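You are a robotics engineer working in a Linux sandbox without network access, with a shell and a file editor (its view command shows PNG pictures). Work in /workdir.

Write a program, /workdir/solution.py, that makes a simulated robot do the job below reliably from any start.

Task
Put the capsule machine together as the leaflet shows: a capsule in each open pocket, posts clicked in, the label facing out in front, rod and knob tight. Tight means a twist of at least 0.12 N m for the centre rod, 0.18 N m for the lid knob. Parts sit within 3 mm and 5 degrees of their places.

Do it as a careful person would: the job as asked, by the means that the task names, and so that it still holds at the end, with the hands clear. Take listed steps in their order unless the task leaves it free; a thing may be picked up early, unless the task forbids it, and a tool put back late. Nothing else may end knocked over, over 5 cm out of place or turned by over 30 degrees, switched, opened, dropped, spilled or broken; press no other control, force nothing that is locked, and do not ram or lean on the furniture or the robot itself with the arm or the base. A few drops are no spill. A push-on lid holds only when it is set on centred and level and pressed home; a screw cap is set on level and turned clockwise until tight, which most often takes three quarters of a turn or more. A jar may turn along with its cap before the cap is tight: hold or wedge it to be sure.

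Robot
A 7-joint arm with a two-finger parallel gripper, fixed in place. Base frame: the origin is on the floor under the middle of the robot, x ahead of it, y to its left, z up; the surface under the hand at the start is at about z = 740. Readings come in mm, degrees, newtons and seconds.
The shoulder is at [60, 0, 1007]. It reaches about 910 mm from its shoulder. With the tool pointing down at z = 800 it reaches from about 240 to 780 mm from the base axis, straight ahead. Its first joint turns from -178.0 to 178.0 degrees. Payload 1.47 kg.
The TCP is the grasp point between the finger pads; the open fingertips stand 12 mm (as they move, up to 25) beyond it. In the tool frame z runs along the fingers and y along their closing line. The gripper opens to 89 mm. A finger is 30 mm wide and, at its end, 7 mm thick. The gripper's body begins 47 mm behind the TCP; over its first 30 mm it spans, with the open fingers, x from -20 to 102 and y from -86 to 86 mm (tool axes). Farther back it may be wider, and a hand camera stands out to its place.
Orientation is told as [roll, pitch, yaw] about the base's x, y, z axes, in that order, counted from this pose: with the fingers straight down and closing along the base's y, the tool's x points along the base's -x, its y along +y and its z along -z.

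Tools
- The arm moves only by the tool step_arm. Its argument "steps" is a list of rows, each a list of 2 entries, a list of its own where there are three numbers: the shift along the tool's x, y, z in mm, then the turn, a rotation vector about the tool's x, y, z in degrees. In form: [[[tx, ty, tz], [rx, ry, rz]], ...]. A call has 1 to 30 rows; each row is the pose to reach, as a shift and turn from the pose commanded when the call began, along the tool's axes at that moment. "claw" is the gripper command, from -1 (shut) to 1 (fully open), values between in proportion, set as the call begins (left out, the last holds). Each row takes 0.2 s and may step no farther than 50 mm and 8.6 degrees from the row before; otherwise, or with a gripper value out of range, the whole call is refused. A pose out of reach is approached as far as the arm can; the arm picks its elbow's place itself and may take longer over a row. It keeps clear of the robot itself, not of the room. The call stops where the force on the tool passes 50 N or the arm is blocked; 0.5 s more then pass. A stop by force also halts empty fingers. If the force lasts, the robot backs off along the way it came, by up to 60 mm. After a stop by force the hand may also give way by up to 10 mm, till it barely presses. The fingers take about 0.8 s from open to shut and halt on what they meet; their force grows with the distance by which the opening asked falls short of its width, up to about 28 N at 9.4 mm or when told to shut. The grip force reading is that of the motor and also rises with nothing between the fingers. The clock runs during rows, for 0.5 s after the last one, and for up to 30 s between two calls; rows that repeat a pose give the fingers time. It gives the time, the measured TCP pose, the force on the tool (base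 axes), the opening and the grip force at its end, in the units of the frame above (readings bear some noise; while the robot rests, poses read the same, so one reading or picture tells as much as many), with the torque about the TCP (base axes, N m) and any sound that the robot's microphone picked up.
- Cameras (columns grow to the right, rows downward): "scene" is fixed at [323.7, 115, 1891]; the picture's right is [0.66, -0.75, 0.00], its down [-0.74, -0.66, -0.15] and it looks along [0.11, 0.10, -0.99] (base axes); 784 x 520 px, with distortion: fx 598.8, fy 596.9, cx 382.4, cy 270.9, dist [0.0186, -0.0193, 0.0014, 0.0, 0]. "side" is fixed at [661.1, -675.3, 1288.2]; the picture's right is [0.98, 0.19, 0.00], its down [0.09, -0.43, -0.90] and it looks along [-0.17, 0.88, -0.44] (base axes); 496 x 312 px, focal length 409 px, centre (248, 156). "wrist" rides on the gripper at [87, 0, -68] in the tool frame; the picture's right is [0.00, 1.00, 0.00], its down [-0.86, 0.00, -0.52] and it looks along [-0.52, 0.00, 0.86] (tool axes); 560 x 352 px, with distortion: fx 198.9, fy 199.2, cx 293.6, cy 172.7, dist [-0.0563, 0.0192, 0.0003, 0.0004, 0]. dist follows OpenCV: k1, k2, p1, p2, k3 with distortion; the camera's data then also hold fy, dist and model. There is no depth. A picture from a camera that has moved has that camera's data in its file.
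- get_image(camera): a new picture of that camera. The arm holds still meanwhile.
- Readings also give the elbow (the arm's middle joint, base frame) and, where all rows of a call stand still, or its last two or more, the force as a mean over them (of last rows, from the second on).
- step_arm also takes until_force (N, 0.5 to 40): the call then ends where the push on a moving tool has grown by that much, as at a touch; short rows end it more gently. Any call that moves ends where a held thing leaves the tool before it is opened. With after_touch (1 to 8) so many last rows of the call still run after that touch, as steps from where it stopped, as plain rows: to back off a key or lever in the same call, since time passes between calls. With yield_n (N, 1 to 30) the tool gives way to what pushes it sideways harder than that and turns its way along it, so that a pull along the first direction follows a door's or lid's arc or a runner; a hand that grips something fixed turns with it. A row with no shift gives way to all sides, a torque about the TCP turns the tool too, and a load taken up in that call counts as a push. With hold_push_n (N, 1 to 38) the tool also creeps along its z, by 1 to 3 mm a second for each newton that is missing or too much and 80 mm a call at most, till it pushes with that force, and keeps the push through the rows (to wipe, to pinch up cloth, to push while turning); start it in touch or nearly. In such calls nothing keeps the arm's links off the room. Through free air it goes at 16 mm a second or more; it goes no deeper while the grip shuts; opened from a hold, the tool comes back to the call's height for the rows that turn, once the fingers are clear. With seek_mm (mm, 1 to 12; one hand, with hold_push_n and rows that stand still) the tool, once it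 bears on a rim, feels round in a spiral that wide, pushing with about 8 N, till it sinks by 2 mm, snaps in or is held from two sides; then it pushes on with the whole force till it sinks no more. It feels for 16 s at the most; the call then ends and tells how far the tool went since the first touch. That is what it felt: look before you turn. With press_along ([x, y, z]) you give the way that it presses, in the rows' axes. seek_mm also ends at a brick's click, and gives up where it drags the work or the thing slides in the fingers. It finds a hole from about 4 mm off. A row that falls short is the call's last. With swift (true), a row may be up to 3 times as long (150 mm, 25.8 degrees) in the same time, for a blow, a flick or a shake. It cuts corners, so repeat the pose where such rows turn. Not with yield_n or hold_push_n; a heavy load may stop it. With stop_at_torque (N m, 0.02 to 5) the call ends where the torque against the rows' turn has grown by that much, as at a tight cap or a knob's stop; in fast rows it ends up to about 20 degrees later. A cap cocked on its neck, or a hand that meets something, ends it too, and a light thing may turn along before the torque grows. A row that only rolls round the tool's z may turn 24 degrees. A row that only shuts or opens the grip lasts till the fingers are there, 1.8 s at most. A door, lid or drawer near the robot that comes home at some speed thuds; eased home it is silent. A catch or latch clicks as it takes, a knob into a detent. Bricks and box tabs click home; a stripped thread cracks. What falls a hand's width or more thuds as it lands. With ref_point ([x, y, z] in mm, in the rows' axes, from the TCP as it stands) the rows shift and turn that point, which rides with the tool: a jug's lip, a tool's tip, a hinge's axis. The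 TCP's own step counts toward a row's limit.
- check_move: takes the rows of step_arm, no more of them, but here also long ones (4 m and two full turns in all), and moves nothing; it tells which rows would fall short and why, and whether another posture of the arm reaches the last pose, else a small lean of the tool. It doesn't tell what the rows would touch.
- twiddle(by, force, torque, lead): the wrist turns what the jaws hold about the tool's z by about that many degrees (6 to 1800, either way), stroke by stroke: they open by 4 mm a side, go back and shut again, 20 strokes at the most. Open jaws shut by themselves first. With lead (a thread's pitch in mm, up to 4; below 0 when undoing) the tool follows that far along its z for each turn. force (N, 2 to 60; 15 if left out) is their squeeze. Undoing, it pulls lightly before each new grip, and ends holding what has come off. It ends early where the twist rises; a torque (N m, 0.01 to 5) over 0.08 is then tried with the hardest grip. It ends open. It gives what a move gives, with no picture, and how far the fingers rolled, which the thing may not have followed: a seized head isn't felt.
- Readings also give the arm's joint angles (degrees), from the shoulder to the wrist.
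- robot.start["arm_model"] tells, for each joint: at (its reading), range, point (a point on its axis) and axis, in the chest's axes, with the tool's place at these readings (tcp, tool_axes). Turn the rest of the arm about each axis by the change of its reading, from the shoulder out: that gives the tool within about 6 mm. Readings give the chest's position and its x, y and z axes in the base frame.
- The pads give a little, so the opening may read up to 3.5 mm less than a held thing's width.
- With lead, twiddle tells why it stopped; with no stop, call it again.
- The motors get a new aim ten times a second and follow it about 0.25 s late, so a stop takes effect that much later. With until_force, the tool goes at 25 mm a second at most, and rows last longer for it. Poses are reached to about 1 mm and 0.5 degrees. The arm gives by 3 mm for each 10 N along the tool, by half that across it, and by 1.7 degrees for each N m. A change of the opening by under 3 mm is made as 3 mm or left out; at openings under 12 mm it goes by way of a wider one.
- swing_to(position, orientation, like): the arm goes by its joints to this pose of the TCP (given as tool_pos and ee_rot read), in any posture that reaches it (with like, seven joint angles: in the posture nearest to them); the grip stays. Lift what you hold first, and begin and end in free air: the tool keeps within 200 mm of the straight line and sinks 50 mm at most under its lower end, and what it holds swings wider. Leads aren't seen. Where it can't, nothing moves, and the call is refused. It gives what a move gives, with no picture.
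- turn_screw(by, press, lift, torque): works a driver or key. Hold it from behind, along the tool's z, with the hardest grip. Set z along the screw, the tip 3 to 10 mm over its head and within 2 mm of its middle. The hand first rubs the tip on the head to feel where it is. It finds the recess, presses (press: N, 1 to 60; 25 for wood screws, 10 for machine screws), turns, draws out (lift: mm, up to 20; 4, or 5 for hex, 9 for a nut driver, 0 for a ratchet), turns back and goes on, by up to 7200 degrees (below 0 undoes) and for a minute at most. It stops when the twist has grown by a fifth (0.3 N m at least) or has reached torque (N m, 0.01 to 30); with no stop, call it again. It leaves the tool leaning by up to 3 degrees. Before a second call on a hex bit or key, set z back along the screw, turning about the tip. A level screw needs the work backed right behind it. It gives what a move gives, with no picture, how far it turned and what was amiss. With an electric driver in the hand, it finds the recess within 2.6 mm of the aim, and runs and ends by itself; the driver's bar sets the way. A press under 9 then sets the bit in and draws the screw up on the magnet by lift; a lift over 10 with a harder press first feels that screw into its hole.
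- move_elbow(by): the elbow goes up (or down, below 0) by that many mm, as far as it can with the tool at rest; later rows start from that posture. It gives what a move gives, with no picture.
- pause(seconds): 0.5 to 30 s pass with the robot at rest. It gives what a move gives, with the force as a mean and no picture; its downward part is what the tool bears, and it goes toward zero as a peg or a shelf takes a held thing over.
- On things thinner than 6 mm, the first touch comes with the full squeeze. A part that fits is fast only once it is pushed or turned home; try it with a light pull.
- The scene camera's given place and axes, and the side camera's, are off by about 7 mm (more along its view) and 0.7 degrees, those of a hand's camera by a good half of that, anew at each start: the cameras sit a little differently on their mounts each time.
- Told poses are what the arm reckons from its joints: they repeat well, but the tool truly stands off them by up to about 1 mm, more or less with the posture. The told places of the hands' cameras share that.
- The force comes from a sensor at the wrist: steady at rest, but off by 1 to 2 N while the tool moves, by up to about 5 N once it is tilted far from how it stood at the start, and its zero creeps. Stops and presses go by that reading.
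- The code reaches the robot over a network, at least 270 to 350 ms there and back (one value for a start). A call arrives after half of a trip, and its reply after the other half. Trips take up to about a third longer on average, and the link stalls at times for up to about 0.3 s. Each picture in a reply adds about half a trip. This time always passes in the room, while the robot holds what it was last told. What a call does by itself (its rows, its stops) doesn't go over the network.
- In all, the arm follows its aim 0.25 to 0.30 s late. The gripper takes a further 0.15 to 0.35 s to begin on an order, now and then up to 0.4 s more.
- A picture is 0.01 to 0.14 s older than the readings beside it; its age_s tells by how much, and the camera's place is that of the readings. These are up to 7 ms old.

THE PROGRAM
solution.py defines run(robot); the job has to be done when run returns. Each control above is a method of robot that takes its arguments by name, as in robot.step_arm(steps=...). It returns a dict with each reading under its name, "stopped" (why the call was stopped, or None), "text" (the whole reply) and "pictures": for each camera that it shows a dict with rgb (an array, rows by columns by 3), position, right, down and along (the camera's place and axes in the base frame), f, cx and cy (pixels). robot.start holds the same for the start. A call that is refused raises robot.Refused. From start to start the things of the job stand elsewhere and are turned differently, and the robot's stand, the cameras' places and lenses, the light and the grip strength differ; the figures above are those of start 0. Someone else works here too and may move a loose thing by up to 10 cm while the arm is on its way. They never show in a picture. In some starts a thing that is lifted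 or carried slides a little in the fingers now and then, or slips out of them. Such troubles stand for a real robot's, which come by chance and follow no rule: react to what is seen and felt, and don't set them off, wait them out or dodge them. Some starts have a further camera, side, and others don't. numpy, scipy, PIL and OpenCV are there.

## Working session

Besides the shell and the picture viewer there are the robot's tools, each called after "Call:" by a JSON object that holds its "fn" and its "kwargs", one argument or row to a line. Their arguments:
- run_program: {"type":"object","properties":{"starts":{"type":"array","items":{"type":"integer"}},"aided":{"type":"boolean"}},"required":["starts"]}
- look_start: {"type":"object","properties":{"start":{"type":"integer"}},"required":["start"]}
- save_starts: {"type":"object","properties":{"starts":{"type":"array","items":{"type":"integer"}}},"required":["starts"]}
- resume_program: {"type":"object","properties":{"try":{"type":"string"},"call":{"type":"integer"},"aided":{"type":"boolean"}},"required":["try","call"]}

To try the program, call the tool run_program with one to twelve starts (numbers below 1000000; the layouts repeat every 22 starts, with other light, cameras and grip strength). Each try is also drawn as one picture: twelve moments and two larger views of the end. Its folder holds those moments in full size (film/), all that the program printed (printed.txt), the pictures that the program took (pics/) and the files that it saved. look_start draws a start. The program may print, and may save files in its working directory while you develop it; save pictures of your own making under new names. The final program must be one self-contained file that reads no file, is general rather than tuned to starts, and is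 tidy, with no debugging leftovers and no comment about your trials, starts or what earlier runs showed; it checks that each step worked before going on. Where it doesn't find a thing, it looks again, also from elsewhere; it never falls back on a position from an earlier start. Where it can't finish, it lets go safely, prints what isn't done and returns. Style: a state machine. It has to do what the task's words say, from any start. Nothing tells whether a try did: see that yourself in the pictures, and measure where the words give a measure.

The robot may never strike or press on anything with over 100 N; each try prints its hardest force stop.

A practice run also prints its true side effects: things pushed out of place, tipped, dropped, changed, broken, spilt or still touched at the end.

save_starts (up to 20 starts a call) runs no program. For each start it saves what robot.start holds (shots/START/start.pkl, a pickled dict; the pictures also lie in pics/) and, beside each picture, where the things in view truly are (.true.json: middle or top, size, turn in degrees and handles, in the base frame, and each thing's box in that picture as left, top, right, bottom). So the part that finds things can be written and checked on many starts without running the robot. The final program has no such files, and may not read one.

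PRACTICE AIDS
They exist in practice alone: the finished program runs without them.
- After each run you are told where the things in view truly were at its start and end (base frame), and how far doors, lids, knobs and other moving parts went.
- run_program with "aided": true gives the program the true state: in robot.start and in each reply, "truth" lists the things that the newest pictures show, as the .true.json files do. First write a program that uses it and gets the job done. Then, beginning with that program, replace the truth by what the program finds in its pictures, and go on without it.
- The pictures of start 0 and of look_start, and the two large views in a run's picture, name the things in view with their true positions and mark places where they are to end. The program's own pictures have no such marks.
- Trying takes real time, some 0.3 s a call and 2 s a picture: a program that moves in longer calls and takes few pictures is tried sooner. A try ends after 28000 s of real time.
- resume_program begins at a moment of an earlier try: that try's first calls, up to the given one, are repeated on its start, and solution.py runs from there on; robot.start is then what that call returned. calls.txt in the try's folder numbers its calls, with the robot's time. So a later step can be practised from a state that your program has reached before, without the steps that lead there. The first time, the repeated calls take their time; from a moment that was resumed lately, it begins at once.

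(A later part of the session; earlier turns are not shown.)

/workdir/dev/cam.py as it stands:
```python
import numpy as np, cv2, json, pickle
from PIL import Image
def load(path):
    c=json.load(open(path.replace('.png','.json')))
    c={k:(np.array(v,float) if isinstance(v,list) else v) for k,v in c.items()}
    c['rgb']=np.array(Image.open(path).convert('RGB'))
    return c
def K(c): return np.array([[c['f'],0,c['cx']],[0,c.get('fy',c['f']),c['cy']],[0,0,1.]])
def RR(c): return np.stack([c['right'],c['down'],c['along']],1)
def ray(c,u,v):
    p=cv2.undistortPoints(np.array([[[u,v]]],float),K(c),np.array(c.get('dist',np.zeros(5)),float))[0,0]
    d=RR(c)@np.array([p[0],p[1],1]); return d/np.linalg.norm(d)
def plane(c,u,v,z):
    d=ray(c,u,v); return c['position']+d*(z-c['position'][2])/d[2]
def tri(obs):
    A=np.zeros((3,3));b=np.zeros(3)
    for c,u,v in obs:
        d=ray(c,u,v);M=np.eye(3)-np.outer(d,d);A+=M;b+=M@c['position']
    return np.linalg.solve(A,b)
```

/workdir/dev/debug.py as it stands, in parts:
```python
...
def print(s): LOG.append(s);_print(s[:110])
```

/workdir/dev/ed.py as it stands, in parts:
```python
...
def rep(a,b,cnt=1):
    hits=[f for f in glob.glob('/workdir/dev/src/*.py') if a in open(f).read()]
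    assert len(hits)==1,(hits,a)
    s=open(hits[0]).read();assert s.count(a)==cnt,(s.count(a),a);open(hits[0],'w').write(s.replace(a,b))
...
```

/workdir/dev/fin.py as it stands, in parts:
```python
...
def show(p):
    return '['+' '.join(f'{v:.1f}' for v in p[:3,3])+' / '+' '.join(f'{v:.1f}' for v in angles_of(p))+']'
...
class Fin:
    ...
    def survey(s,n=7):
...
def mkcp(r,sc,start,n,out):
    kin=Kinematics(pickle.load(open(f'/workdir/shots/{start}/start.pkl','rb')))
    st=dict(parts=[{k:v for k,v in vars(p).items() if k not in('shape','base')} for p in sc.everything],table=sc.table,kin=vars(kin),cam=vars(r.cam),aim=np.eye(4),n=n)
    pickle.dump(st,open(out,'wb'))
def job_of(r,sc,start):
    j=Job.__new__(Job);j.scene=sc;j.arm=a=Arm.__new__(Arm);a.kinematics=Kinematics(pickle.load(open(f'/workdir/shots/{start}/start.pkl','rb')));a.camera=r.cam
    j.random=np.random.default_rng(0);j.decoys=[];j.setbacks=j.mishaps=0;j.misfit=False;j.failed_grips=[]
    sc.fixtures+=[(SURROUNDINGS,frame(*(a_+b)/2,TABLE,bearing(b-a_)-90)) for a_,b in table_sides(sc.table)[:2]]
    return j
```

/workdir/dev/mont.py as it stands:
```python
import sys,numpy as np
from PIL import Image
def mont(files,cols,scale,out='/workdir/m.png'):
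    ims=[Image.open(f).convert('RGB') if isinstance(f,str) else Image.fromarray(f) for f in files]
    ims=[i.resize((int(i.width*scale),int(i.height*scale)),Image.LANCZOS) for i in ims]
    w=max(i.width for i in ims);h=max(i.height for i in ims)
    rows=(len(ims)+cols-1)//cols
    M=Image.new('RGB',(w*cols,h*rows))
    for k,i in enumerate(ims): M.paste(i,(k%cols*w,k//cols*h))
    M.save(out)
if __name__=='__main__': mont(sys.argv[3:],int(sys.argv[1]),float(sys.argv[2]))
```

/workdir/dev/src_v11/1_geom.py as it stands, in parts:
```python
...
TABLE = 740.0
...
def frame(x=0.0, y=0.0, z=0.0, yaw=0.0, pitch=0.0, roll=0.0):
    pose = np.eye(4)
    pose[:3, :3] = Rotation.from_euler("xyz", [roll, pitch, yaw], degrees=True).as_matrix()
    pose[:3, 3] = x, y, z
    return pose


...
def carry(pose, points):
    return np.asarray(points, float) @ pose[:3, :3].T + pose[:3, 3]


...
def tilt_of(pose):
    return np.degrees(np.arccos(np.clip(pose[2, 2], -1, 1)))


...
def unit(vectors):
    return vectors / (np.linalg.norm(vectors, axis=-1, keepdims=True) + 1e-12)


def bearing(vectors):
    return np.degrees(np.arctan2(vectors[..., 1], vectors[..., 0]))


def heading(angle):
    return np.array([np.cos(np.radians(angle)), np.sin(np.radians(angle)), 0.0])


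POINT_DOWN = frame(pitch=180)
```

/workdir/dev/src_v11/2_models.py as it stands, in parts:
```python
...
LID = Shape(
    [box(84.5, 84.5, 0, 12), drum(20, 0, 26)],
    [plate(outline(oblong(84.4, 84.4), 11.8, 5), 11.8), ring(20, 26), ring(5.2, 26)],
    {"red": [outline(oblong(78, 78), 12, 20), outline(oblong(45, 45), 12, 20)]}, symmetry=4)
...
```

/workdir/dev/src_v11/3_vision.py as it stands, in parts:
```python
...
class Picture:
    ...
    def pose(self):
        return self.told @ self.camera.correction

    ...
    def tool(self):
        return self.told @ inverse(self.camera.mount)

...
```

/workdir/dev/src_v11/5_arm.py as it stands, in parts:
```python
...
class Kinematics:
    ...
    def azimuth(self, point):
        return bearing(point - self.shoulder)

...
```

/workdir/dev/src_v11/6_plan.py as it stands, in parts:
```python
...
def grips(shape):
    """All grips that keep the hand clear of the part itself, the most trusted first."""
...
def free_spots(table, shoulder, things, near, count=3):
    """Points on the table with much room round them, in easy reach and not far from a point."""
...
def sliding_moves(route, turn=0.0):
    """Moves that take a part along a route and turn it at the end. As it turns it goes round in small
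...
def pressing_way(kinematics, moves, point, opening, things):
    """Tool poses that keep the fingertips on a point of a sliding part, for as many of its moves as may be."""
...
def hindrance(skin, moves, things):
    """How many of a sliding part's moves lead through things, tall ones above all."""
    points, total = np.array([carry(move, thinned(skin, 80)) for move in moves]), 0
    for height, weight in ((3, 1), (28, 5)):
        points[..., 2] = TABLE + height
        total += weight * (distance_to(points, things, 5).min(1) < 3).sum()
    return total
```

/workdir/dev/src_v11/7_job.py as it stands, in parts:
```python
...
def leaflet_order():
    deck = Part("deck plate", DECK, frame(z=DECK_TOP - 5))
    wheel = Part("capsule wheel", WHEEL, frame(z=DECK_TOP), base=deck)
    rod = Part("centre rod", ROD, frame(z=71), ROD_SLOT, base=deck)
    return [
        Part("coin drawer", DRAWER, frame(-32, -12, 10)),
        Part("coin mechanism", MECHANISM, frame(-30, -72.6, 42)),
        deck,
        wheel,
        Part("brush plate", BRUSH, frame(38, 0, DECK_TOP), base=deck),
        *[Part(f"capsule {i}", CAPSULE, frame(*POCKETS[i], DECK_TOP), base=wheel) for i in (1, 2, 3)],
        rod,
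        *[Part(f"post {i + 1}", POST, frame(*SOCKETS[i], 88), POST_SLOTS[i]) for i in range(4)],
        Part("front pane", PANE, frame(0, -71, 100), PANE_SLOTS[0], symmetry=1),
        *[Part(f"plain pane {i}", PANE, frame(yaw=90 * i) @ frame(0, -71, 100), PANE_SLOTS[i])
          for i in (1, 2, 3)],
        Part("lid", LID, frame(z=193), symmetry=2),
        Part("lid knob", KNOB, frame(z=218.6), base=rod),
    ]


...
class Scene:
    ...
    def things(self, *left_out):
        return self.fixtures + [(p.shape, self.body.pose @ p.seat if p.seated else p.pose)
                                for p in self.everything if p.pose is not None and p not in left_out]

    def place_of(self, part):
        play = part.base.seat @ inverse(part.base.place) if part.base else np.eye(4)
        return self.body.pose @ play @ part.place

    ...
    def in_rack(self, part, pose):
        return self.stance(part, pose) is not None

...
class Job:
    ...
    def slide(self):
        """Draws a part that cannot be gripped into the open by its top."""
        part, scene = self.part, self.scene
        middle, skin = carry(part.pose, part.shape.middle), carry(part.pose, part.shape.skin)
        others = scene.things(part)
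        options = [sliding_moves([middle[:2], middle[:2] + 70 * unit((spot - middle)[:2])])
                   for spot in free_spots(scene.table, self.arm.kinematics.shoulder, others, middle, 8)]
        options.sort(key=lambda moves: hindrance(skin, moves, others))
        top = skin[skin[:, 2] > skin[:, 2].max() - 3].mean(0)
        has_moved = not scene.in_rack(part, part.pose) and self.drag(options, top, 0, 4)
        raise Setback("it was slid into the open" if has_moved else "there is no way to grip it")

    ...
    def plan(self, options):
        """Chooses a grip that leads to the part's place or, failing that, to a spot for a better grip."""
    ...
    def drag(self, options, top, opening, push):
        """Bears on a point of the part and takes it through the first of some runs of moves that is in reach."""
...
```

```bash
cd /workdir/dev && ls ../shots | head -40 | tr '\n' ' '; grep -n "" ../runs/047_start227/calls.txt | awk 'NR>=470 && NR<=520' | cut -c1-170
cat > h1.py <<'E'
from fin import *
r=Fin('047_start227')
print(r.calls[:14])
sc=r.survey()
P={p.name:p for p in sc.parts}
for p in sc.parts[:17]: p.seated=p.done=True
print([(p.name,p.pose is not None and show(p.pose)) for p in sc.everything if not p.seated])
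part=P['lid']
j=job_of(r,sc,189);j.part=part
kin=j.arm.kinematics;print(kin.shoulder)
part.pose=frame(631,-663,TABLE,18)
middle=carry(part.pose,LID.middle);others=sc.things(part)
print(np.linalg.norm((middle-kin.shoulder)[:2]))
spots=free_spots(sc.table,kin.shoulder,others,middle,8)
for s in spots:
    mv=sliding_moves([middle[:2],middle[:2]+70*unit((s-middle)[:2])])
    print(s,(bearing(s-middle)-kin.azimuth(middle))%360,hindrance(carry(part.pose,LID.skin),mv,others))
out=heading(kin.azimuth(middle))
for R in range(830,980,10):
    c=kin.shoulder+R*out
    part.pose=frame(*c[:2],TABLE,18)
    ok=j.plan(grips(LID))
    mv=sliding_moves([c[:2],(c-70*out)[:2]])
    print(R,ok,ok and round(tilt_of(j.grip.tool@POINT_DOWN)),len(pressing_way(kin,mv,np.r_[c[:2],TABLE+26],0,others)),len(pressing_way(kin,mv,np.r_[(c-70*out)[:2],TABLE+12],0,others)))
E
python3 h1.py
```

```text
0 1 10 11 12 13 14 15 16 17 174 177 18 184 189 19 197 2 20 21 22 23 24 25 26 27 28 29 3 30 31 32 33 34 35 36 37 38 39 4 470:470 1077.5 s step_arm
471:471 1077.9 s get_image
472:472 1079.8 s step_arm
473:473 1081.2 s step_arm
474:474 1083.7 s step_arm
475:475 1085.5 s step_arm
476:476 1087.0 s step_arm
477:477 1089.0 s step_arm
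478:478 1090.9 s step_arm
479:479 1093.7 s swing_to
480:480 1094.0 s get_image
481:481 1096.0 s swing_to
482:482 1096.3 s get_image
483:483 1098.2 s swing_to
484:484 1098.6 s get_image
485:485 1102.2 s swing_to
486:486 1104.9 s swing_to
487:487 1105.3 s get_image
488:488 1108.6 s swing_to
489:489 1109.0 s get_image
490:490 1110.9 s step_arm
491:491 1111.2 s get_image
492:492 1115.0 s swing_to
493:493 1115.3 s get_image
494:494 1118.3 s swing_to
495:495 1118.7 s get_image
496:496 1123.0 s swing_to
497:497 1123.3 s get_image
498:498 1137.2 s swing_to
499:499 1137.5 s get_image
500:500 1139.6 s swing_to
501:501 1140.0 s get_image
502:502 1142.0 s swing_to
503:503 1142.4 s get_image
504:504 1146.4 s swing_to
505:505 1146.7 s get_image
506:506 1148.7 s step_arm
507:507 1149.1 s get_image
508:508 1153.4 s swing_to
509:509 1153.8 s get_image
510:510 1167.9 s swing_to
511:511 1168.3 s get_image
512:512 1170.2 s swing_to
513:513 1170.5 s get_image
514:514 1172.7 s swing_to
515:515 1173.0 s get_image
516:516 1176.0 s swing_to
517:517 1178.8 s swing_to
518:518 1179.1 s get_image
519:519 1182.5 s swing_to
520:520 1182.8 s get_image
[0, 2, 4, 6, 8, 10, 12, 14, 16, 25, 32, 34, 43, 49]
body [516.2 -266.8 740.0 / 0.0 0.0 -91.4] 0.8946378174976481
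[('machine body', '[516.2 -266.8 740.0 / 0.0 0.0 -91.4]'), ('leaflet', '[750.0 -162.5 740.0 / 0.0 0.0 -88.9]'), ('rack', '[563.0 124.7 740.0 / 0.0 0.0 11.8]'), ('brush stand', '[554.3 -417.7 740.0 / 0.0 0.0 -0.0]'), ('lid', '[594.0 -612.3 740.0 / 0.0 0.0 17.9]'), ('lid knob', '[346.0 -450.2 740.0 / 0.0 0.0 0.0]')]
[  60.     -0.02 1007.1 ]
874.9732433486181
[ 365.65 -598.35  740.  ] 215.56880515381295 0
[ 465.65 -573.35  740.  ] 200.79507955579862 0
[640.65 -73.35 740.  ] 138.32470918188255 0
[540.65 -73.35 740.  ] 147.97372096044575 0
[ 565.65 -573.35  740.  ] 175.34953778950376 0
[ 440.65 -673.35  740.  ] 232.3737694037784 0
[ 440.65 -473.35  740.  ] 184.36693109421594 0
[440.65 301.65 740.  ] 150.42493849322437 0
830 True 35 7 7
840 True 35 7 7
850 True 40 7 7
860 True 60 7 7
870 False False 7 7
880 False False 0 6
890 False False 0 7
900 False False 0 7
910 False False 0 7
920 False False 0 7
930 False False 0 7
940 False False 0 0
950 False False 0 0
960 False False 0 0
970 False False 0 0
```

```bash
cd /workdir/dev && cat ed.py && cat > e1.py <<'E'
from ed import *
rep('''        """Draws a part that cannot be gripped into the open by its top."""
        part, scene = self.part, self.scene
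''','''        """Draws a part that cannot be gripped into the open by its top or, out of reach, by its near end."""
        part, scene, kinematics = self.part, self.scene, self.arm.kinematics
''')
rep('''for spot in free_spots(scene.table, self.arm.kinematics.shoulder, others, middle, 8)]''','''for spot in free_spots(scene.table, kinematics.shoulder, others, middle, 8)]''')
rep('''        top = skin[skin[:, 2] > skin[:, 2].max() - 3].mean(0)
        has_moved = not scene.in_rack(part, part.pose) and self.drag(options, top, 0, 4)
''','''        near_end = skin[np.argsort(skin @ heading(kinematics.azimuth(middle)))[:len(skin) // 8]]
        tops = [points[points[:, 2] > points[:, 2].max() - 3].mean(0) for points in (skin, near_end)]
        has_moved = not scene.in_rack(part, part.pose) and any(self.drag(options, top, 0, 4) for top in tops)
''')
E
python3 e1.py
cat > h2.py <<'E'
from fin import *
import re
r=Fin('047_start227')
sc=r.survey()
P={p.name:p for p in sc.parts}
j=job_of(r,sc,189);kin=j.arm.kinematics
mx={}
for f in glob.glob('/workdir/shots/*/pics/*.true.json'):
    d=json.load(open(f))
    for t in (d if isinstance(d,list) else d.get('things',d)):
        m=t.get('middle')
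        if m: mx[t['name']]=max(mx.get(t['name'],0),np.hypot(m[0]-60,m[1]))
print({k:round(v) for k,v in mx.items()})
out=heading(-49.3)
keep={p.name:p.pose for p in sc.parts}
P['lid'].pose=None
for name in ['coin drawer','coin mechanism','deck plate','capsule wheel','brush plate','capsule 1','lid','lid knob']:
    part=j.part=P[name];k=sc.parts.index(part)
    for p in sc.parts[:k]: p.seated=p.done=True;p.pose=sc.place_of(p)
    others=sc.things(part);row=[]
    for R in range(760,980,20):
        c=kin.shoulder+R*out
        part.pose=frame(*c[:2],TABLE,18)
        skin=carry(part.pose,part.shape.skin)
        near_end = skin[np.argsort(skin @ out)[:len(skin) // 8]]
        tops = [points[points[:, 2] > points[:, 2].max() - 3].mean(0) for points in (skin, near_end)]
        ok=j.plan(grips(part.shape))
        mv=sliding_moves([c[:2],(c-70*out)[:2]])
        row.append(f"{R}:{'-G'[ok]}{'a' if ok and j.aside is not None else ''}"+''.join('-s'[len(pressing_way(kin,mv,t,0,others))>0] for t in tops))
    print(name,tops[1]-part.pose[:3,3],' '.join(row),flush=True)
E
time python3 h2.py
```

```text
import glob
def rep(a,b,cnt=1):
    hits=[f for f in glob.glob('/workdir/dev/src/*.py') if a in open(f).read()]
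    assert len(hits)==1,(hits,a)
    s=open(hits[0]).read();assert s.count(a)==cnt,(s.count(a),a);open(hits[0],'w').write(s.replace(a,b))
def repdef(name,new):
    import re
    pat=re.compile(r'^( *)(def|class) '+name+r'\b.*\n(?:(?:\1 +.*)?\n)*',re.M)
    hits=[f for f in glob.glob('/workdir/dev/src/*.py') if pat.search(open(f).read())]
    assert len(hits)==1,(hits,name)
    s=open(hits[0]).read();assert len(pat.findall(s))==1,name;m=pat.search(s)
    open(hits[0],'w').write(s[:m.start()]+(new.strip('\n')+('\n\n' if m.group(1) else '\n\n\n') if new else '')+s[m.end():])
body [516.2 -266.8 740.0 / 0.0 0.0 -91.4] 0.8946378174976481
{}
coin drawer [-17.14  31.02  31.  ] 760:Gass 780:Gass 800:Gass 820:Gass 840:Gass 860:Gass 880:Ga-s 900:--s 920:--- 940:--- 960:---
coin mechanism [-22.46   5.74  58.  ] 760:Gss 780:Gass 800:Gass 820:Gass 840:Gass 860:Gass 880:--s 900:--- 920:--- 940:--- 960:---
deck plate [-31.79  37.74   5.  ] 760:Gss 780:Gss 800:Gss 820:Gss 840:Gss 860:Gass 880:--s 900:--s 920:--- 940:--- 960:---
capsule wheel [-30.86  35.61  10.2 ] 760:Gss 780:Gss 800:Gss 820:Gss 840:Gss 860:Gss 880:--s 900:--s 920:--- 940:--- 960:---
brush plate [-6.88 45.61 19.28] 760:Gss 780:Gss 800:Gss 820:Gss 840:Gass 860:Gass 880:--s 900:--s 920:--- 940:--- 960:---
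capsule 1 [-6.83  9.25 28.  ] 760:Gss 780:Gss 800:Gss 820:Gss 840:Gass 860:Gass 880:Ga-s 900:--- 920:--- 940:--- 960:---
lid [-52.65  53.45  12.  ] 760:Gss 780:Gss 800:Gss 820:Gss 840:Gss 860:Gss 880:--s 900:--s 920:--s 940:--s 960:---
lid knob [-6.53  8.85 22.3 ] 760:Gss 780:Gss 800:Gss 820:Gss 840:Gss 860:Gss 880:--- 900:--- 920:--- 940:--- 960:---
real	7m9.635s
user	7m2.948s
sys	0m0.149s
```

```bash
cd /workdir/dev && ls ../shots/0 ../shots/0/pics; head -c 600 $(ls ../shots/0/pics/*.true.json | head -1); echo; cat build.py; sed -n 1,200p src/8*.py 2>/dev/null | head -5; ls; grep -n "resume" -r debug*.py | head
```

```text
../shots/0:
pics
start.pkl

../shots/0/pics:
000_scene.json
000_scene.png
000_scene.true.json
000_side.json
000_side.png
000_side.true.json
000_wrist.json
000_wrist.png
000_wrist.true.json
{"time_s": 0.0, "things": [{"name": "machine body", "centre": [489.0, 265.0, 790.0], "size": [160.0, 165.0, 100.0], "yaw": -46.0, "tilt": 0, "foot_top_z": [740.0, 840.0], "box": [325, 196, 418, 293]}, {"name": "coin drawer", "centre": [418.0, 113.0, 777.0], "size": [42.0, 80.0, 75.0], "yaw": -134.0, "tilt": 0, "foot_top_z": [740.0, 815.0], "box": [412, 318, 430, 341]}, {"name": "coin mechanism", "centre": [554.0, 130.0, 769.0], "size": [60.0, 45.0, 58.0], "yaw": 107.0, "tilt": 0, "foot_top_z": [740.0, 798.0], "box": [428, 256, 465, 288]}, {"name": "deck plate", "centre": [431.0, 445.0, 754.0],
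# build.py [final] [only=a,b] [resume=path]
import sys,glob,base64,zlib
A=dict((a.split('=')+[1])[:2] for a in sys.argv[1:])
s='\n\n\n'.join(open(f).read().strip('\n') for f in sorted(glob.glob('/workdir/dev/src/*.py')))+'\n'
if 'final' in A: s=''.join(l for l in s.splitlines(True) if not l.rstrip().endswith('#D'))
else:
    s+=open('/workdir/dev/debug.py').read()+f"ONLY={A['only'].split(',') if 'only' in A else None}\nRESUME={base64.b64encode(zlib.compress(open(A['resume'],'rb').read())) if 'resume' in A else None}\n"
    s+=f"SKIP={'skip' in A}\n"+(f"PATIENCE={A['skip']}\n" if 'skip' in A else '')
    if 'add' in A: s+=open(A['add']).read()
compile(s,'solution.py','exec');open('/workdir/solution.py','w').write(s);print(len(s.splitlines()),'lines')
a.py
b0.py
build.py
cal0.npy
cam.py
cp177.pkl
cp189.pkl
crop.py
debug.py
e1.py
e2.py
e3.py
ed.py
ev.py
f1.py
f10.py
f11.py
f12.py
f2.py
f3.py
f4.py
f5.py
f6.py
f7.py
f8.py
f9.py
fin.py
final_v10.py
final_v11.py
final_v9.py
fl.py
g1.py
g2.py
g3.py
h1.py
h2.py
k1.py
k2.py
k3.py
k4.py
kin.py
knob.pkl
leaflet.png
lg.sh
lg2.sh
lib0.py
m1.py
m2.py
m3.py
m4.py
m5.py
m6.py
m7.py
m8.py
meas.py
mk.sh
mont.py
names.py
ov.py
p0.pkl
sec.sh
sl.py
slips.py
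sr.py
src
src_v1
src_v10
src_v11
src_v2
src_v3
src_v4
src_v5
src_v6
src_v7
src_v8
src_v9
t1.py
t10.py
t11.py
t12.py
t13.py
t14.py
t15.py
t16.py
t17.py
t18.py
t19.py
t2.py
t20.py
t21.py
t22.py
t23.py
t3.py
t4.py
t5.py
t6.py
t7.py
t8.py
t9.py
tr.py
trk.pkl
truth.py
tt.py
why.py
x1.py
x2.py
x3.py
zoom.py
```

```bash
cd /workdir/dev && cat > h3.py <<'E'
from fin import *
mx={}
for f in glob.glob('/workdir/shots/*/pics/*.true.json'):
    for t in json.load(open(f))['things']:
        m=t.get('centre')
        if m: mx[t['name']]=max(mx.get(t['name'],0),np.hypot(m[0]-60,m[1]))
print({k:round(v) for k,v in mx.items()})
r=Fin('047_start227')
sc=r.survey()
for p in sc.parts[:17]: p.seated=p.done=True;p.pose=sc.place_of(p)
mkcp(r,sc,189,478,'cp227.pkl')
E
python3 h3.py; cat debug.py | sed -n 1,120p
```

```text
{'machine body': 612, 'coin drawer': 780, 'coin mechanism': 675, 'deck plate': 693, 'capsule wheel': 527, 'brush plate': 740, 'toy capsule': 747, 'plain pane': 716, 'front pane': 674, 'machine lid': 869, 'corner post': 610}
body [516.2 -266.8 740.0 / 0.0 0.0 -91.4] 0.8946378174976481


# ---- debug
import pickle,re,time,traceback,base64,zlib
SHAPES={k:v for k,v in list(globals().items()) if isinstance(v,Shape)}
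NAME={id(v):k for k,v in SHAPES.items()}
class Spy:
    def __init__(s,robot): s.r=robot; s.n=0; s.clock=0; s.start=robot.start; s.Refused=robot.Refused
    def __getattr__(s,k):
        def f(**kw):
            s.n+=1; r=getattr(s.r,k)(**kw); s.truth=r.get('truth'); s.clock=r.get('clock',s.clock)
            if k!='get_image':
                TRACE.append(f"{s.n} {k} { {a:(b if a!='steps' else (len(b),b[-1])) for a,b in kw.items() if a not in('like','position','orientation')} } -> t {r.get('clock')} {r.get('tool_pos')} {r.get('ee_rot')} F {r.get('ft_force')} M {r.get('moment')} w {r.get('gripper_width')} q {r.get('joint angles')} {extra(r)}")
                if 'heard' in r['text'] or (r['stopped'] and 'as was asked' not in r['stopped']): log('  ! '+k+' '+extra(r))
            return r
        return f
TRACE=[];SPY=None;EV=[]
def extra(r):
    skip=('clock','tool_pos','ee_rot','ft_force','moment','gripper_','joint angles','elbow','chest','joints allow')
    return ' | '.join(l for l in r['text'].split('\n') if not l.startswith(skip)).replace('the force on the tool changed by as much as was asked','TOUCH').replace("; the commanded pose now lies on the row's line, as far along as the tool got",'')
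def show(p):
    e=angles_of(p)
    return '['+' '.join(f'{v:.1f}' for v in p[:3,3])+' / '+' '.join(f'{v:.1f}' for v in e)+']'
def overlay(p,fits,k=2):
    im=cv2.resize(np.clip(p.rgb*125,0,255).astype(np.uint8),None,fx=k,fy=k,interpolation=cv2.INTER_CUBIC)
    for (sh,pose),c in zip(fits,itertools.cycle([(0,255,0),(0,255,255),(255,0,255)])):
        pts=visible_edges(p,sh,pose)[0];px=p.project(carry(pose,pts));px=px[p.lookup(p.clear,px)>0]
        for u,v in (px+.5)*k-.5: im[int(round(v)),int(round(u))]=c
    return im
def log(s,pictures=(),fits=()):
    LOG.append(f'{SPY.n}@{SPY.clock:.0f} {s}'.replace('np.float64','').replace('np.float32',''))
    for p in pictures:
        n=getattr(p,'n',0)
        cv2.imwrite(f'o{n:03d}_{s.split()[0]}.jpg',overlay(p,fits)[...,::-1],[1,93,cv2.IMWRITE_JPEG_SAMPLING_FACTOR,cv2.IMWRITE_JPEG_SAMPLING_FACTOR_444])
        EV.append(dict(n=n,tag=s.split()[0],part=JOB.part and JOB.part.name,told=p.told,opening=p.opening,mount=p.camera.mount,corr=p.camera.correction,fits=[(NAME.get(id(a)),b) for a,b in fits],things=[(NAME.get(id(a)),b) for a,b in JOB.scene.things(JOB.part)],held=getattr(JOB,'held',None),parts=[{k:v for k,v in vars(q).items() if k not in('shape','base')} for q in JOB.scene.everything],last_seen=JOB.last_seen,table=JOB.scene.table,truth=getattr(p,'truth',None),pinch=getattr(getattr(JOB,'grip',None),'pinch',None)))
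_pic=Arm.picture
def _p(s):
    p=_pic(s);p.n=SPY.n;p.truth=SPY.truth;return p
Arm.picture=_p
def checkpoint(job):
    sc=job.scene
    st=dict(parts=[{k:v for k,v in vars(p).items() if k not in('shape','base')} for p in sc.everything],table=sc.table,kin=vars(job.arm.kinematics),cam=vars(job.arm.camera),aim=job.arm.aim,reply={k:v for k,v in job.arm.reply.items() if k not in('pictures','truth')},n=SPY.n)
    pickle.dump(st,open(f'cp{SPY.n:03d}.pkl','wb'))
    if ONLY is not None: sc.parts.sort(key=lambda p: not any(o in p.name for o in ONLY))
    nxt=next((p for p in sc.parts if not p.done),None)
    if ONLY is not None and nxt and not any(o in nxt.name for o in ONLY): raise StopIteration
_fin=Job.finish
def _finish(s):
    if SKIP and s.part is not None and s.part.shape not in (DECK,WHEEL,ROD,LID):
        log('SKIPPED '+s.part.name);s.part.seated=False;return s.next_part
    return _fin(s)
Job.finish=_finish
def debug_run(robot):
    global SPY,JOB
    SPY=Spy(robot);t0=time.process_time()
    try:
        if RESUME:
            st=pickle.loads(zlib.decompress(base64.b64decode(RESUME)));SPY.n=st['n']
            SPY.start=SPY.get_image(camera='scene')
            def init(a,robot):
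                a.robot=robot;a.gripped=0.0;a.sounds='';a.kinematics=Kinematics.__new__(Kinematics);vars(a.kinematics).update(st['kin']);a.camera=Camera();vars(a.camera).update(st['cam']);a.take_note(robot.pause(seconds=0.5));a.aim=st['aim'] if gap(st['aim'],a.pose)[0]<2 else a.pose
            Arm.__init__=init
            JOB=Job(SPY);JOB.scene.table=st['table'] if 'table' in st else st['job']['table']
            for p in JOB.scene.everything:
                d=[d for d in st['parts'] if d['name']==p.name][0];vars(p).update({k:v for k,v in d.items() if k not in('place','symmetry')})
                if d.get('fitted'): p.seated=p.done=True
            JOB.survey=JOB.next_part
        else: JOB=Job(SPY)
        JOB.run()
    except StopIteration: pass
    except Exception: LOG.append(traceback.format_exc());_print(LOG[-1])
    print(f'END calls {SPY.n} clock {SPY.clock:.0f} cpu {time.process_time()-t0:.0f}')
    open('trace.txt','w').write('\n'.join(TRACE));open('log.txt','w').write('\n'.join(LOG));pickle.dump(EV,open('ev.pkl','wb'))
LOG=[];_print=print
def print(s): LOG.append(s);_print(s[:110])
```

```bash
cd /workdir && python3 dev/build.py resume=dev/cp227.pkl
```

```text
2623 lines
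```

Call:
{"fn": "resume_program", "kwargs": {
  "try": "047_start227",
  "call": 478
}}

```text
start 227: the program ran to its end; ended at 1398 s after 108 calls; force stops 0; side effects: none; picture: runs/048_start227/film.png
truly, at the start (base frame, mm): machine body middle [513.0, -267.0, 790.0], turned -91.0 degrees; coin drawer middle [342.0, -314.0, 777.0], turned 48.0 degrees; coin mechanism middle [437.0, -485.0, 769.0], turned 176.0 degrees; deck plate middle [592.0, -86.0, 754.0], turned 174.0 degrees; capsule wheel middle [349.0, -89.0, 755.0], turned 177.0 degrees; brush plate middle [695.0, -232.0, 755.0], turned -168.0 degrees; toy capsule middle [312.0, -537.0, 756.0], turned -60.0 degrees; toy capsule middle [409.0, -623.0, 756.0], turned -33.0 degrees; toy capsule middle [386.0, -546.0, 756.0], turned -102.0 degrees; plain pane middle [613.0, 190.0, 797.0], turned 12.0 degrees; plain pane middle [621.0, 153.0, 797.0], turned 12.0 degrees; plain pane middle [629.0, 116.0, 797.0], turned 12.0 degrees; front pane middle [636.0, 79.0, 797.0], turned 12.0 degrees; machine lid middle [593.0, -612.0, 753.0], turned 18.0 degrees; corner post middle [497.0, 162.0, 806.0], turned -78.0 degrees; corner post middle [508.0, 108.0, 806.0], turned -78.0 degrees
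truly, at the end (base frame, mm): machine body middle [513.0, -267.0, 790.0], turned -91.0 degrees; coin drawer middle [506.0, -235.0, 788.0], turned 88.0 degrees; coin mechanism middle [438.0, -235.0, 811.0], turned -91.0 degrees; capsule wheel middle [516.0, -268.0, 854.0], turned 178.0 degrees; toy capsule middle [553.0, -269.0, 855.0], turned 13.0 degrees; toy capsule middle [518.0, -233.0, 855.0], turned -65.0 degrees; toy capsule middle [481.0, -267.0, 855.0], turned -74.0 degrees; plain pane middle [517.0, -197.0, 889.0], turned -1.0 degrees; plain pane middle [587.0, -270.0, 889.0], turned -91.0 degrees; plain pane middle [515.0, -339.0, 889.0], turned -1.0 degrees; front pane middle [445.0, -264.0, 890.0], turned -91.0 degrees; machine lid middle [516.0, -268.0, 946.0], turned 88.0 degrees; corner post middle [585.0, -340.0, 884.0], turned -91.0 degrees; corner post middle [443.0, -336.0, 884.0], turned -92.0 degrees; corner post middle [589.0, -198.0, 884.0], turned -92.0 degrees; corner post middle [447.0, -194.0, 884.0], turned -91.0 degrees
lid: it is not where it was seen
lid: it was slid into the open
lid knob: tight at 0.28 N m
The capsule machine is assembled.
END calls 586 clock 1398 cpu 24
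```

```bash
cd /workdir && cut -c1-220 runs/048_start227/log.txt | head -50
```

```text
480@1093 === lid
480@1093 plan grip [-0.4 1.3 41.8 / 0.0 30.0 108.0] pinch [-9. 18.] 
482@1095 close q 0.04 change [9.6 1.9 0.0 / 0.0 0.0 9.6] at [602.5 -607.5 740.0 / 0.0 0.0 27.5]
482@1095 SETBACK
lid: it is not where it was seen
488@1103 machine q 0.60 [0.1 0.0 0.0 / 0.0 0.0 -0.1]
495@1114 search 0.95 [631.2 -663.0 740.0 / 0.0 0.0 18.3]
501@1126 confirm 0.93 [631.1 -662.9 740.0 / 0.0 0.0 18.3]
501@1126 slide 7 of 7 opening 0 to [563.1 -646.4 740.0 / 0.0 0.0 18.3]
507@1154 slid [1.  0.4] F [0.2, -1.4, 3.8] M [0.03, 0.09, 0.03]
510@1165 SETBACK
lid: it was slid into the open
516@1173 machine q 0.47 [0.0 0.1 0.0 / 0.0 0.0 -0.1]
523@1187 search 1.00 [567.0 -643.2 740.0 / 0.0 0.0 22.3]
523@1187 confirm 1.00 [567.0 -643.1 740.0 / 0.0 0.0 22.3]
523@1187 plan grip [-0.4 1.3 41.8 / 0.0 30.0 108.0] pinch [-9. 18.] 
525@1193 close q 0.99 change [-0.0 -0.0 0.0 / 0.0 0.0 -0.0] at [567.0 -643.2 740.0 / 0.0 0.0 22.3]
529@1201 grip w 38.0 F [0.2, -0.8, -0.3] miss [-0.4  0.1  0.2]
530@1203 lifted F [0.6, -0.3, -2.3]
534@1213 inhand q 0.86 [-0.0 -0.0 -0.5 / 0.0 0.2 0.1] slid q 0.79 [-0.1 -0.0 -0.4 / 0.0 0.0 0.1] w 38.0
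536@1222 sunk [-0.5 0.1 -0.3 / -0.2 0.1 -0.2] F [0.2, -0.3, -2.2] M [0.06, -0.02, 0.03]
540@1227 placed q 0.98 [0.9 0.3 0.0 / 0.0 0.0 -0.2]
540@1227 === lid knob
546@1237 tip q 0.77 [-0.6 -0.3 -1.5 / 0.0 0.0 0.0]
546@1237 plan grip [-0.0 0.0 28.8 / 0.0 -0.0 0.0] pinch [ 0. 16.] 
549@1245 close q 0.87 change [0.5 0.0 0.0 / 0.0 0.0 -0.0] at [345.9 -449.6 740.0 / 0.0 0.0 120.0]
553@1253 grip w 27.6 F [0.3, -0.1, -0.2] miss [0.  0.1 0.2]
554@1254 lifted F [0.5, -0.3, -1.0]
558@1262 inhand q 0.71 [-0.2 0.2 -0.2 / -0.0 0.0 -0.0] slid q 0.65 [-0.0 0.2 -0.3 / -0.0 0.0 -0.0] w 27.6
560@1268 sunk [-0.2 0.5 4.5 / 0.2 -0.1 0.1] F [0.4, -0.2, 0.0] M [0.04, 0.12, 0.01]
561@1330 twiddle 988.3 mean force: [0.17, -0.45, -0.34] | fingers rolled: 900.0 | strokes: 7
562@1356   ! twiddle mean force: [0.27, -0.26, -0.22] | fingers rolled: 186.0 | strokes: 4 | stopped: the twist at the wrist rose to the torque asked for
562@1356 twiddle 987.4 mean force: [0.27, -0.26, -0.22] | fingers rolled: 186.0 | strokes: 4 | stopped: the twist at the wrist rose to the torque asked for
569@1370 top 0.1 F [0.1, 0.0, 0.5] lean 0
583@1393 torques [0.0, 0.23, 0.18, 0.26, -0.03, 0.23, 0.28, 0.29] zero -0.01 -0.00 -> 0.28
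lid knob: tight at 0.28 N m
The capsule machine is assembled.
END calls 586 clock 1398 cpu 24
```

View /workdir/runs/048_start227/film.png

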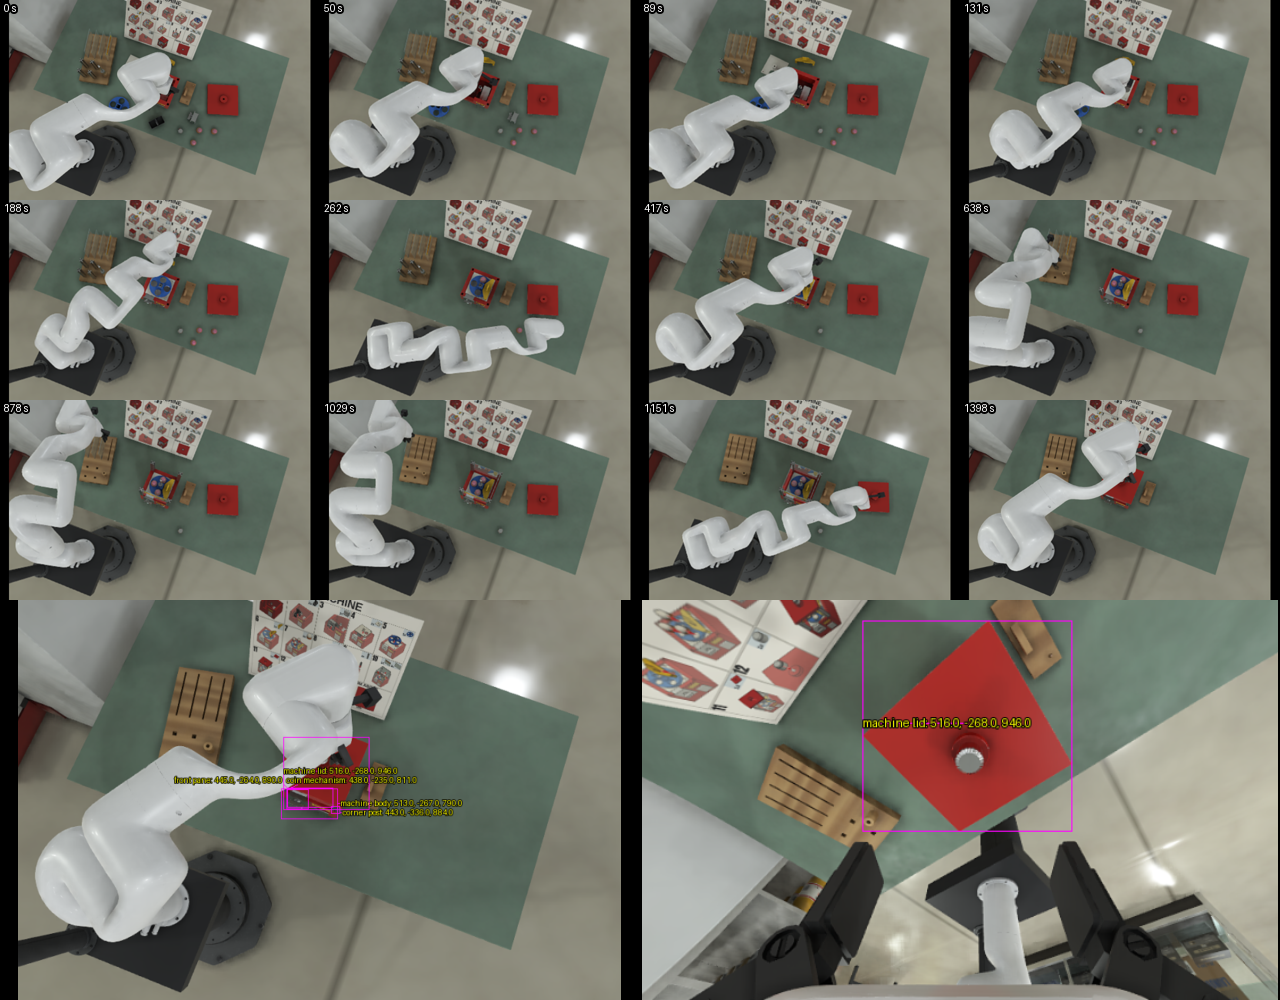

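```bash
cd /workdir && python3 dev/build.py only=drawer,mechanism,deck
```

```text
2623 lines
```

Call:
{"fn": "run_program", "kwargs": {
  "starts": [223,232],
  "aided": true
}}

```text
start 223: the program ran to its end; ended at 191 s after 98 calls; force stops 0; side effects: none; picture: runs/049_start223/film.png
truly, at the start (base frame, mm): machine body middle [493.0, 281.0, 790.0], turned -45.0 degrees; coin drawer middle [596.0, 131.0, 777.0], turned -124.0 degrees; coin mechanism middle [444.0, 112.0, 769.0], turned 21.0 degrees; deck plate middle [332.0, 402.0, 754.0], turned -31.0 degrees; capsule wheel middle [350.0, 192.0, 755.0], turned 53.0 degrees; brush plate middle [712.0, 301.0, 758.0], turned -163.0 degrees; toy capsule middle [602.0, -66.0, 756.0], turned -71.0 degrees; toy capsule middle [784.0, -12.0, 756.0], turned 16.0 degrees; toy capsule middle [690.0, -18.0, 756.0], turned 37.0 degrees; plain pane middle [238.0, 626.0, 797.0], turned 43.0 degrees; plain pane middle [264.0, 598.0, 797.0], turned 43.0 degrees; plain pane middle [290.0, 571.0, 797.0], turned 43.0 degrees; front pane middle [316.0, 543.0, 797.0], turned 43.0 degrees; machine lid middle [831.0, 169.0, 753.0], turned -128.0 degrees; corner post middle [154.0, 541.0, 806.0], turned -47.0 degrees; corner post middle [191.0, 501.0, 806.0], turned -47.0 degrees
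truly, at the end (base frame, mm): machine body middle [493.0, 281.0, 790.0], turned -45.0 degrees; coin drawer middle [464.0, 298.0, 788.0], turned 135.0 degrees; coin mechanism middle [419.0, 249.0, 811.0], turned -45.0 degrees; deck plate middle [495.0, 284.0, 848.0], turned -45.0 degrees; capsule wheel middle [350.0, 192.0, 755.0], turned 53.0 degrees; brush plate middle [712.0, 301.0, 758.0], turned -163.0 degrees; toy capsule middle [602.0, -66.0, 756.0], turned -71.0 degrees; toy capsule middle [784.0, -12.0, 756.0], turned 16.0 degrees; toy capsule middle [690.0, -18.0, 756.0], turned 37.0 degrees; plain pane middle [238.0, 626.0, 797.0], turned 43.0 degrees; plain pane middle [264.0, 598.0, 797.0], turned 43.0 degrees; plain pane middle [290.0, 571.0, 797.0], turned 43.0 degrees; front pane middle [316.0, 543.0, 797.0], turned 43.0 degrees; machine lid middle [831.0, 169.0, 753.0], turned -128.0 degrees; corner post middle [154.0, 541.0, 806.0], turned -47.0 degrees; corner post middle [191.0, 501.0, 806.0], turned -47.0 degrees
deck plate: it does not go in
END calls 98 clock 190 cpu 14

start 232: the program ran to its end; ended at 144 s after 69 calls; force stops 0; side effects: none; picture: runs/049_start232/film.png
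truly, at the start (base frame, mm): machine body middle [503.0, 262.0, 790.0], turned -47.0 degrees; coin drawer middle [665.0, 338.0, 777.0], turned -43.0 degrees; coin mechanism middle [564.0, 106.0, 769.0], turned -124.0 degrees; deck plate middle [466.0, 475.0, 754.0], turned -122.0 degrees; capsule wheel middle [310.0, 345.0, 755.0], turned 113.0 degrees; brush plate middle [390.0, 134.0, 755.0], turned 51.0 degrees; toy capsule middle [605.0, -24.0, 756.0], turned -42.0 degrees; toy capsule middle [636.0, -124.0, 756.0], turned -69.0 degrees; toy capsule middle [681.0, -27.0, 756.0], turned -73.0 degrees; plain pane middle [273.0, 649.0, 797.0], turned 35.0 degrees; plain pane middle [295.0, 618.0, 797.0], turned 35.0 degrees; plain pane middle [317.0, 587.0, 797.0], turned 35.0 degrees; front pane middle [338.0, 555.0, 797.0], turned 35.0 degrees; machine lid middle [845.0, 90.0, 753.0], turned 57.0 degrees; corner post middle [177.0, 577.0, 806.0], turned -55.0 degrees; corner post middle [209.0, 532.0, 806.0], turned -55.0 degrees
truly, at the end (base frame, mm): machine body middle [503.0, 262.0, 790.0], turned -47.0 degrees; coin drawer middle [475.0, 278.0, 788.0], turned -47.0 degrees; coin mechanism middle [428.0, 231.0, 811.0], turned -47.0 degrees; deck plate middle [506.0, 264.0, 848.0], turned -46.0 degrees; capsule wheel middle [310.0, 345.0, 755.0], turned 113.0 degrees; brush plate middle [390.0, 134.0, 755.0], turned 51.0 degrees; toy capsule middle [605.0, -24.0, 756.0], turned -42.0 degrees; toy capsule middle [636.0, -124.0, 756.0], turned -69.0 degrees; toy capsule middle [681.0, -27.0, 756.0], turned -73.0 degrees; plain pane middle [273.0, 649.0, 797.0], turned 35.0 degrees; plain pane middle [295.0, 618.0, 797.0], turned 35.0 degrees; plain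 pane middle [317.0, 587.0, 797.0], turned 35.0 degrees; front pane middle [338.0, 555.0, 797.0], turned 35.0 degrees; machine lid middle [845.0, 90.0, 753.0], turned 57.0 degrees; corner post middle [177.0, 577.0, 806.0], turned -55.0 degrees; corner post middle [209.0, 532.0, 806.0], turned -55.0 degrees
END calls 69 clock 144 cpu 12
```

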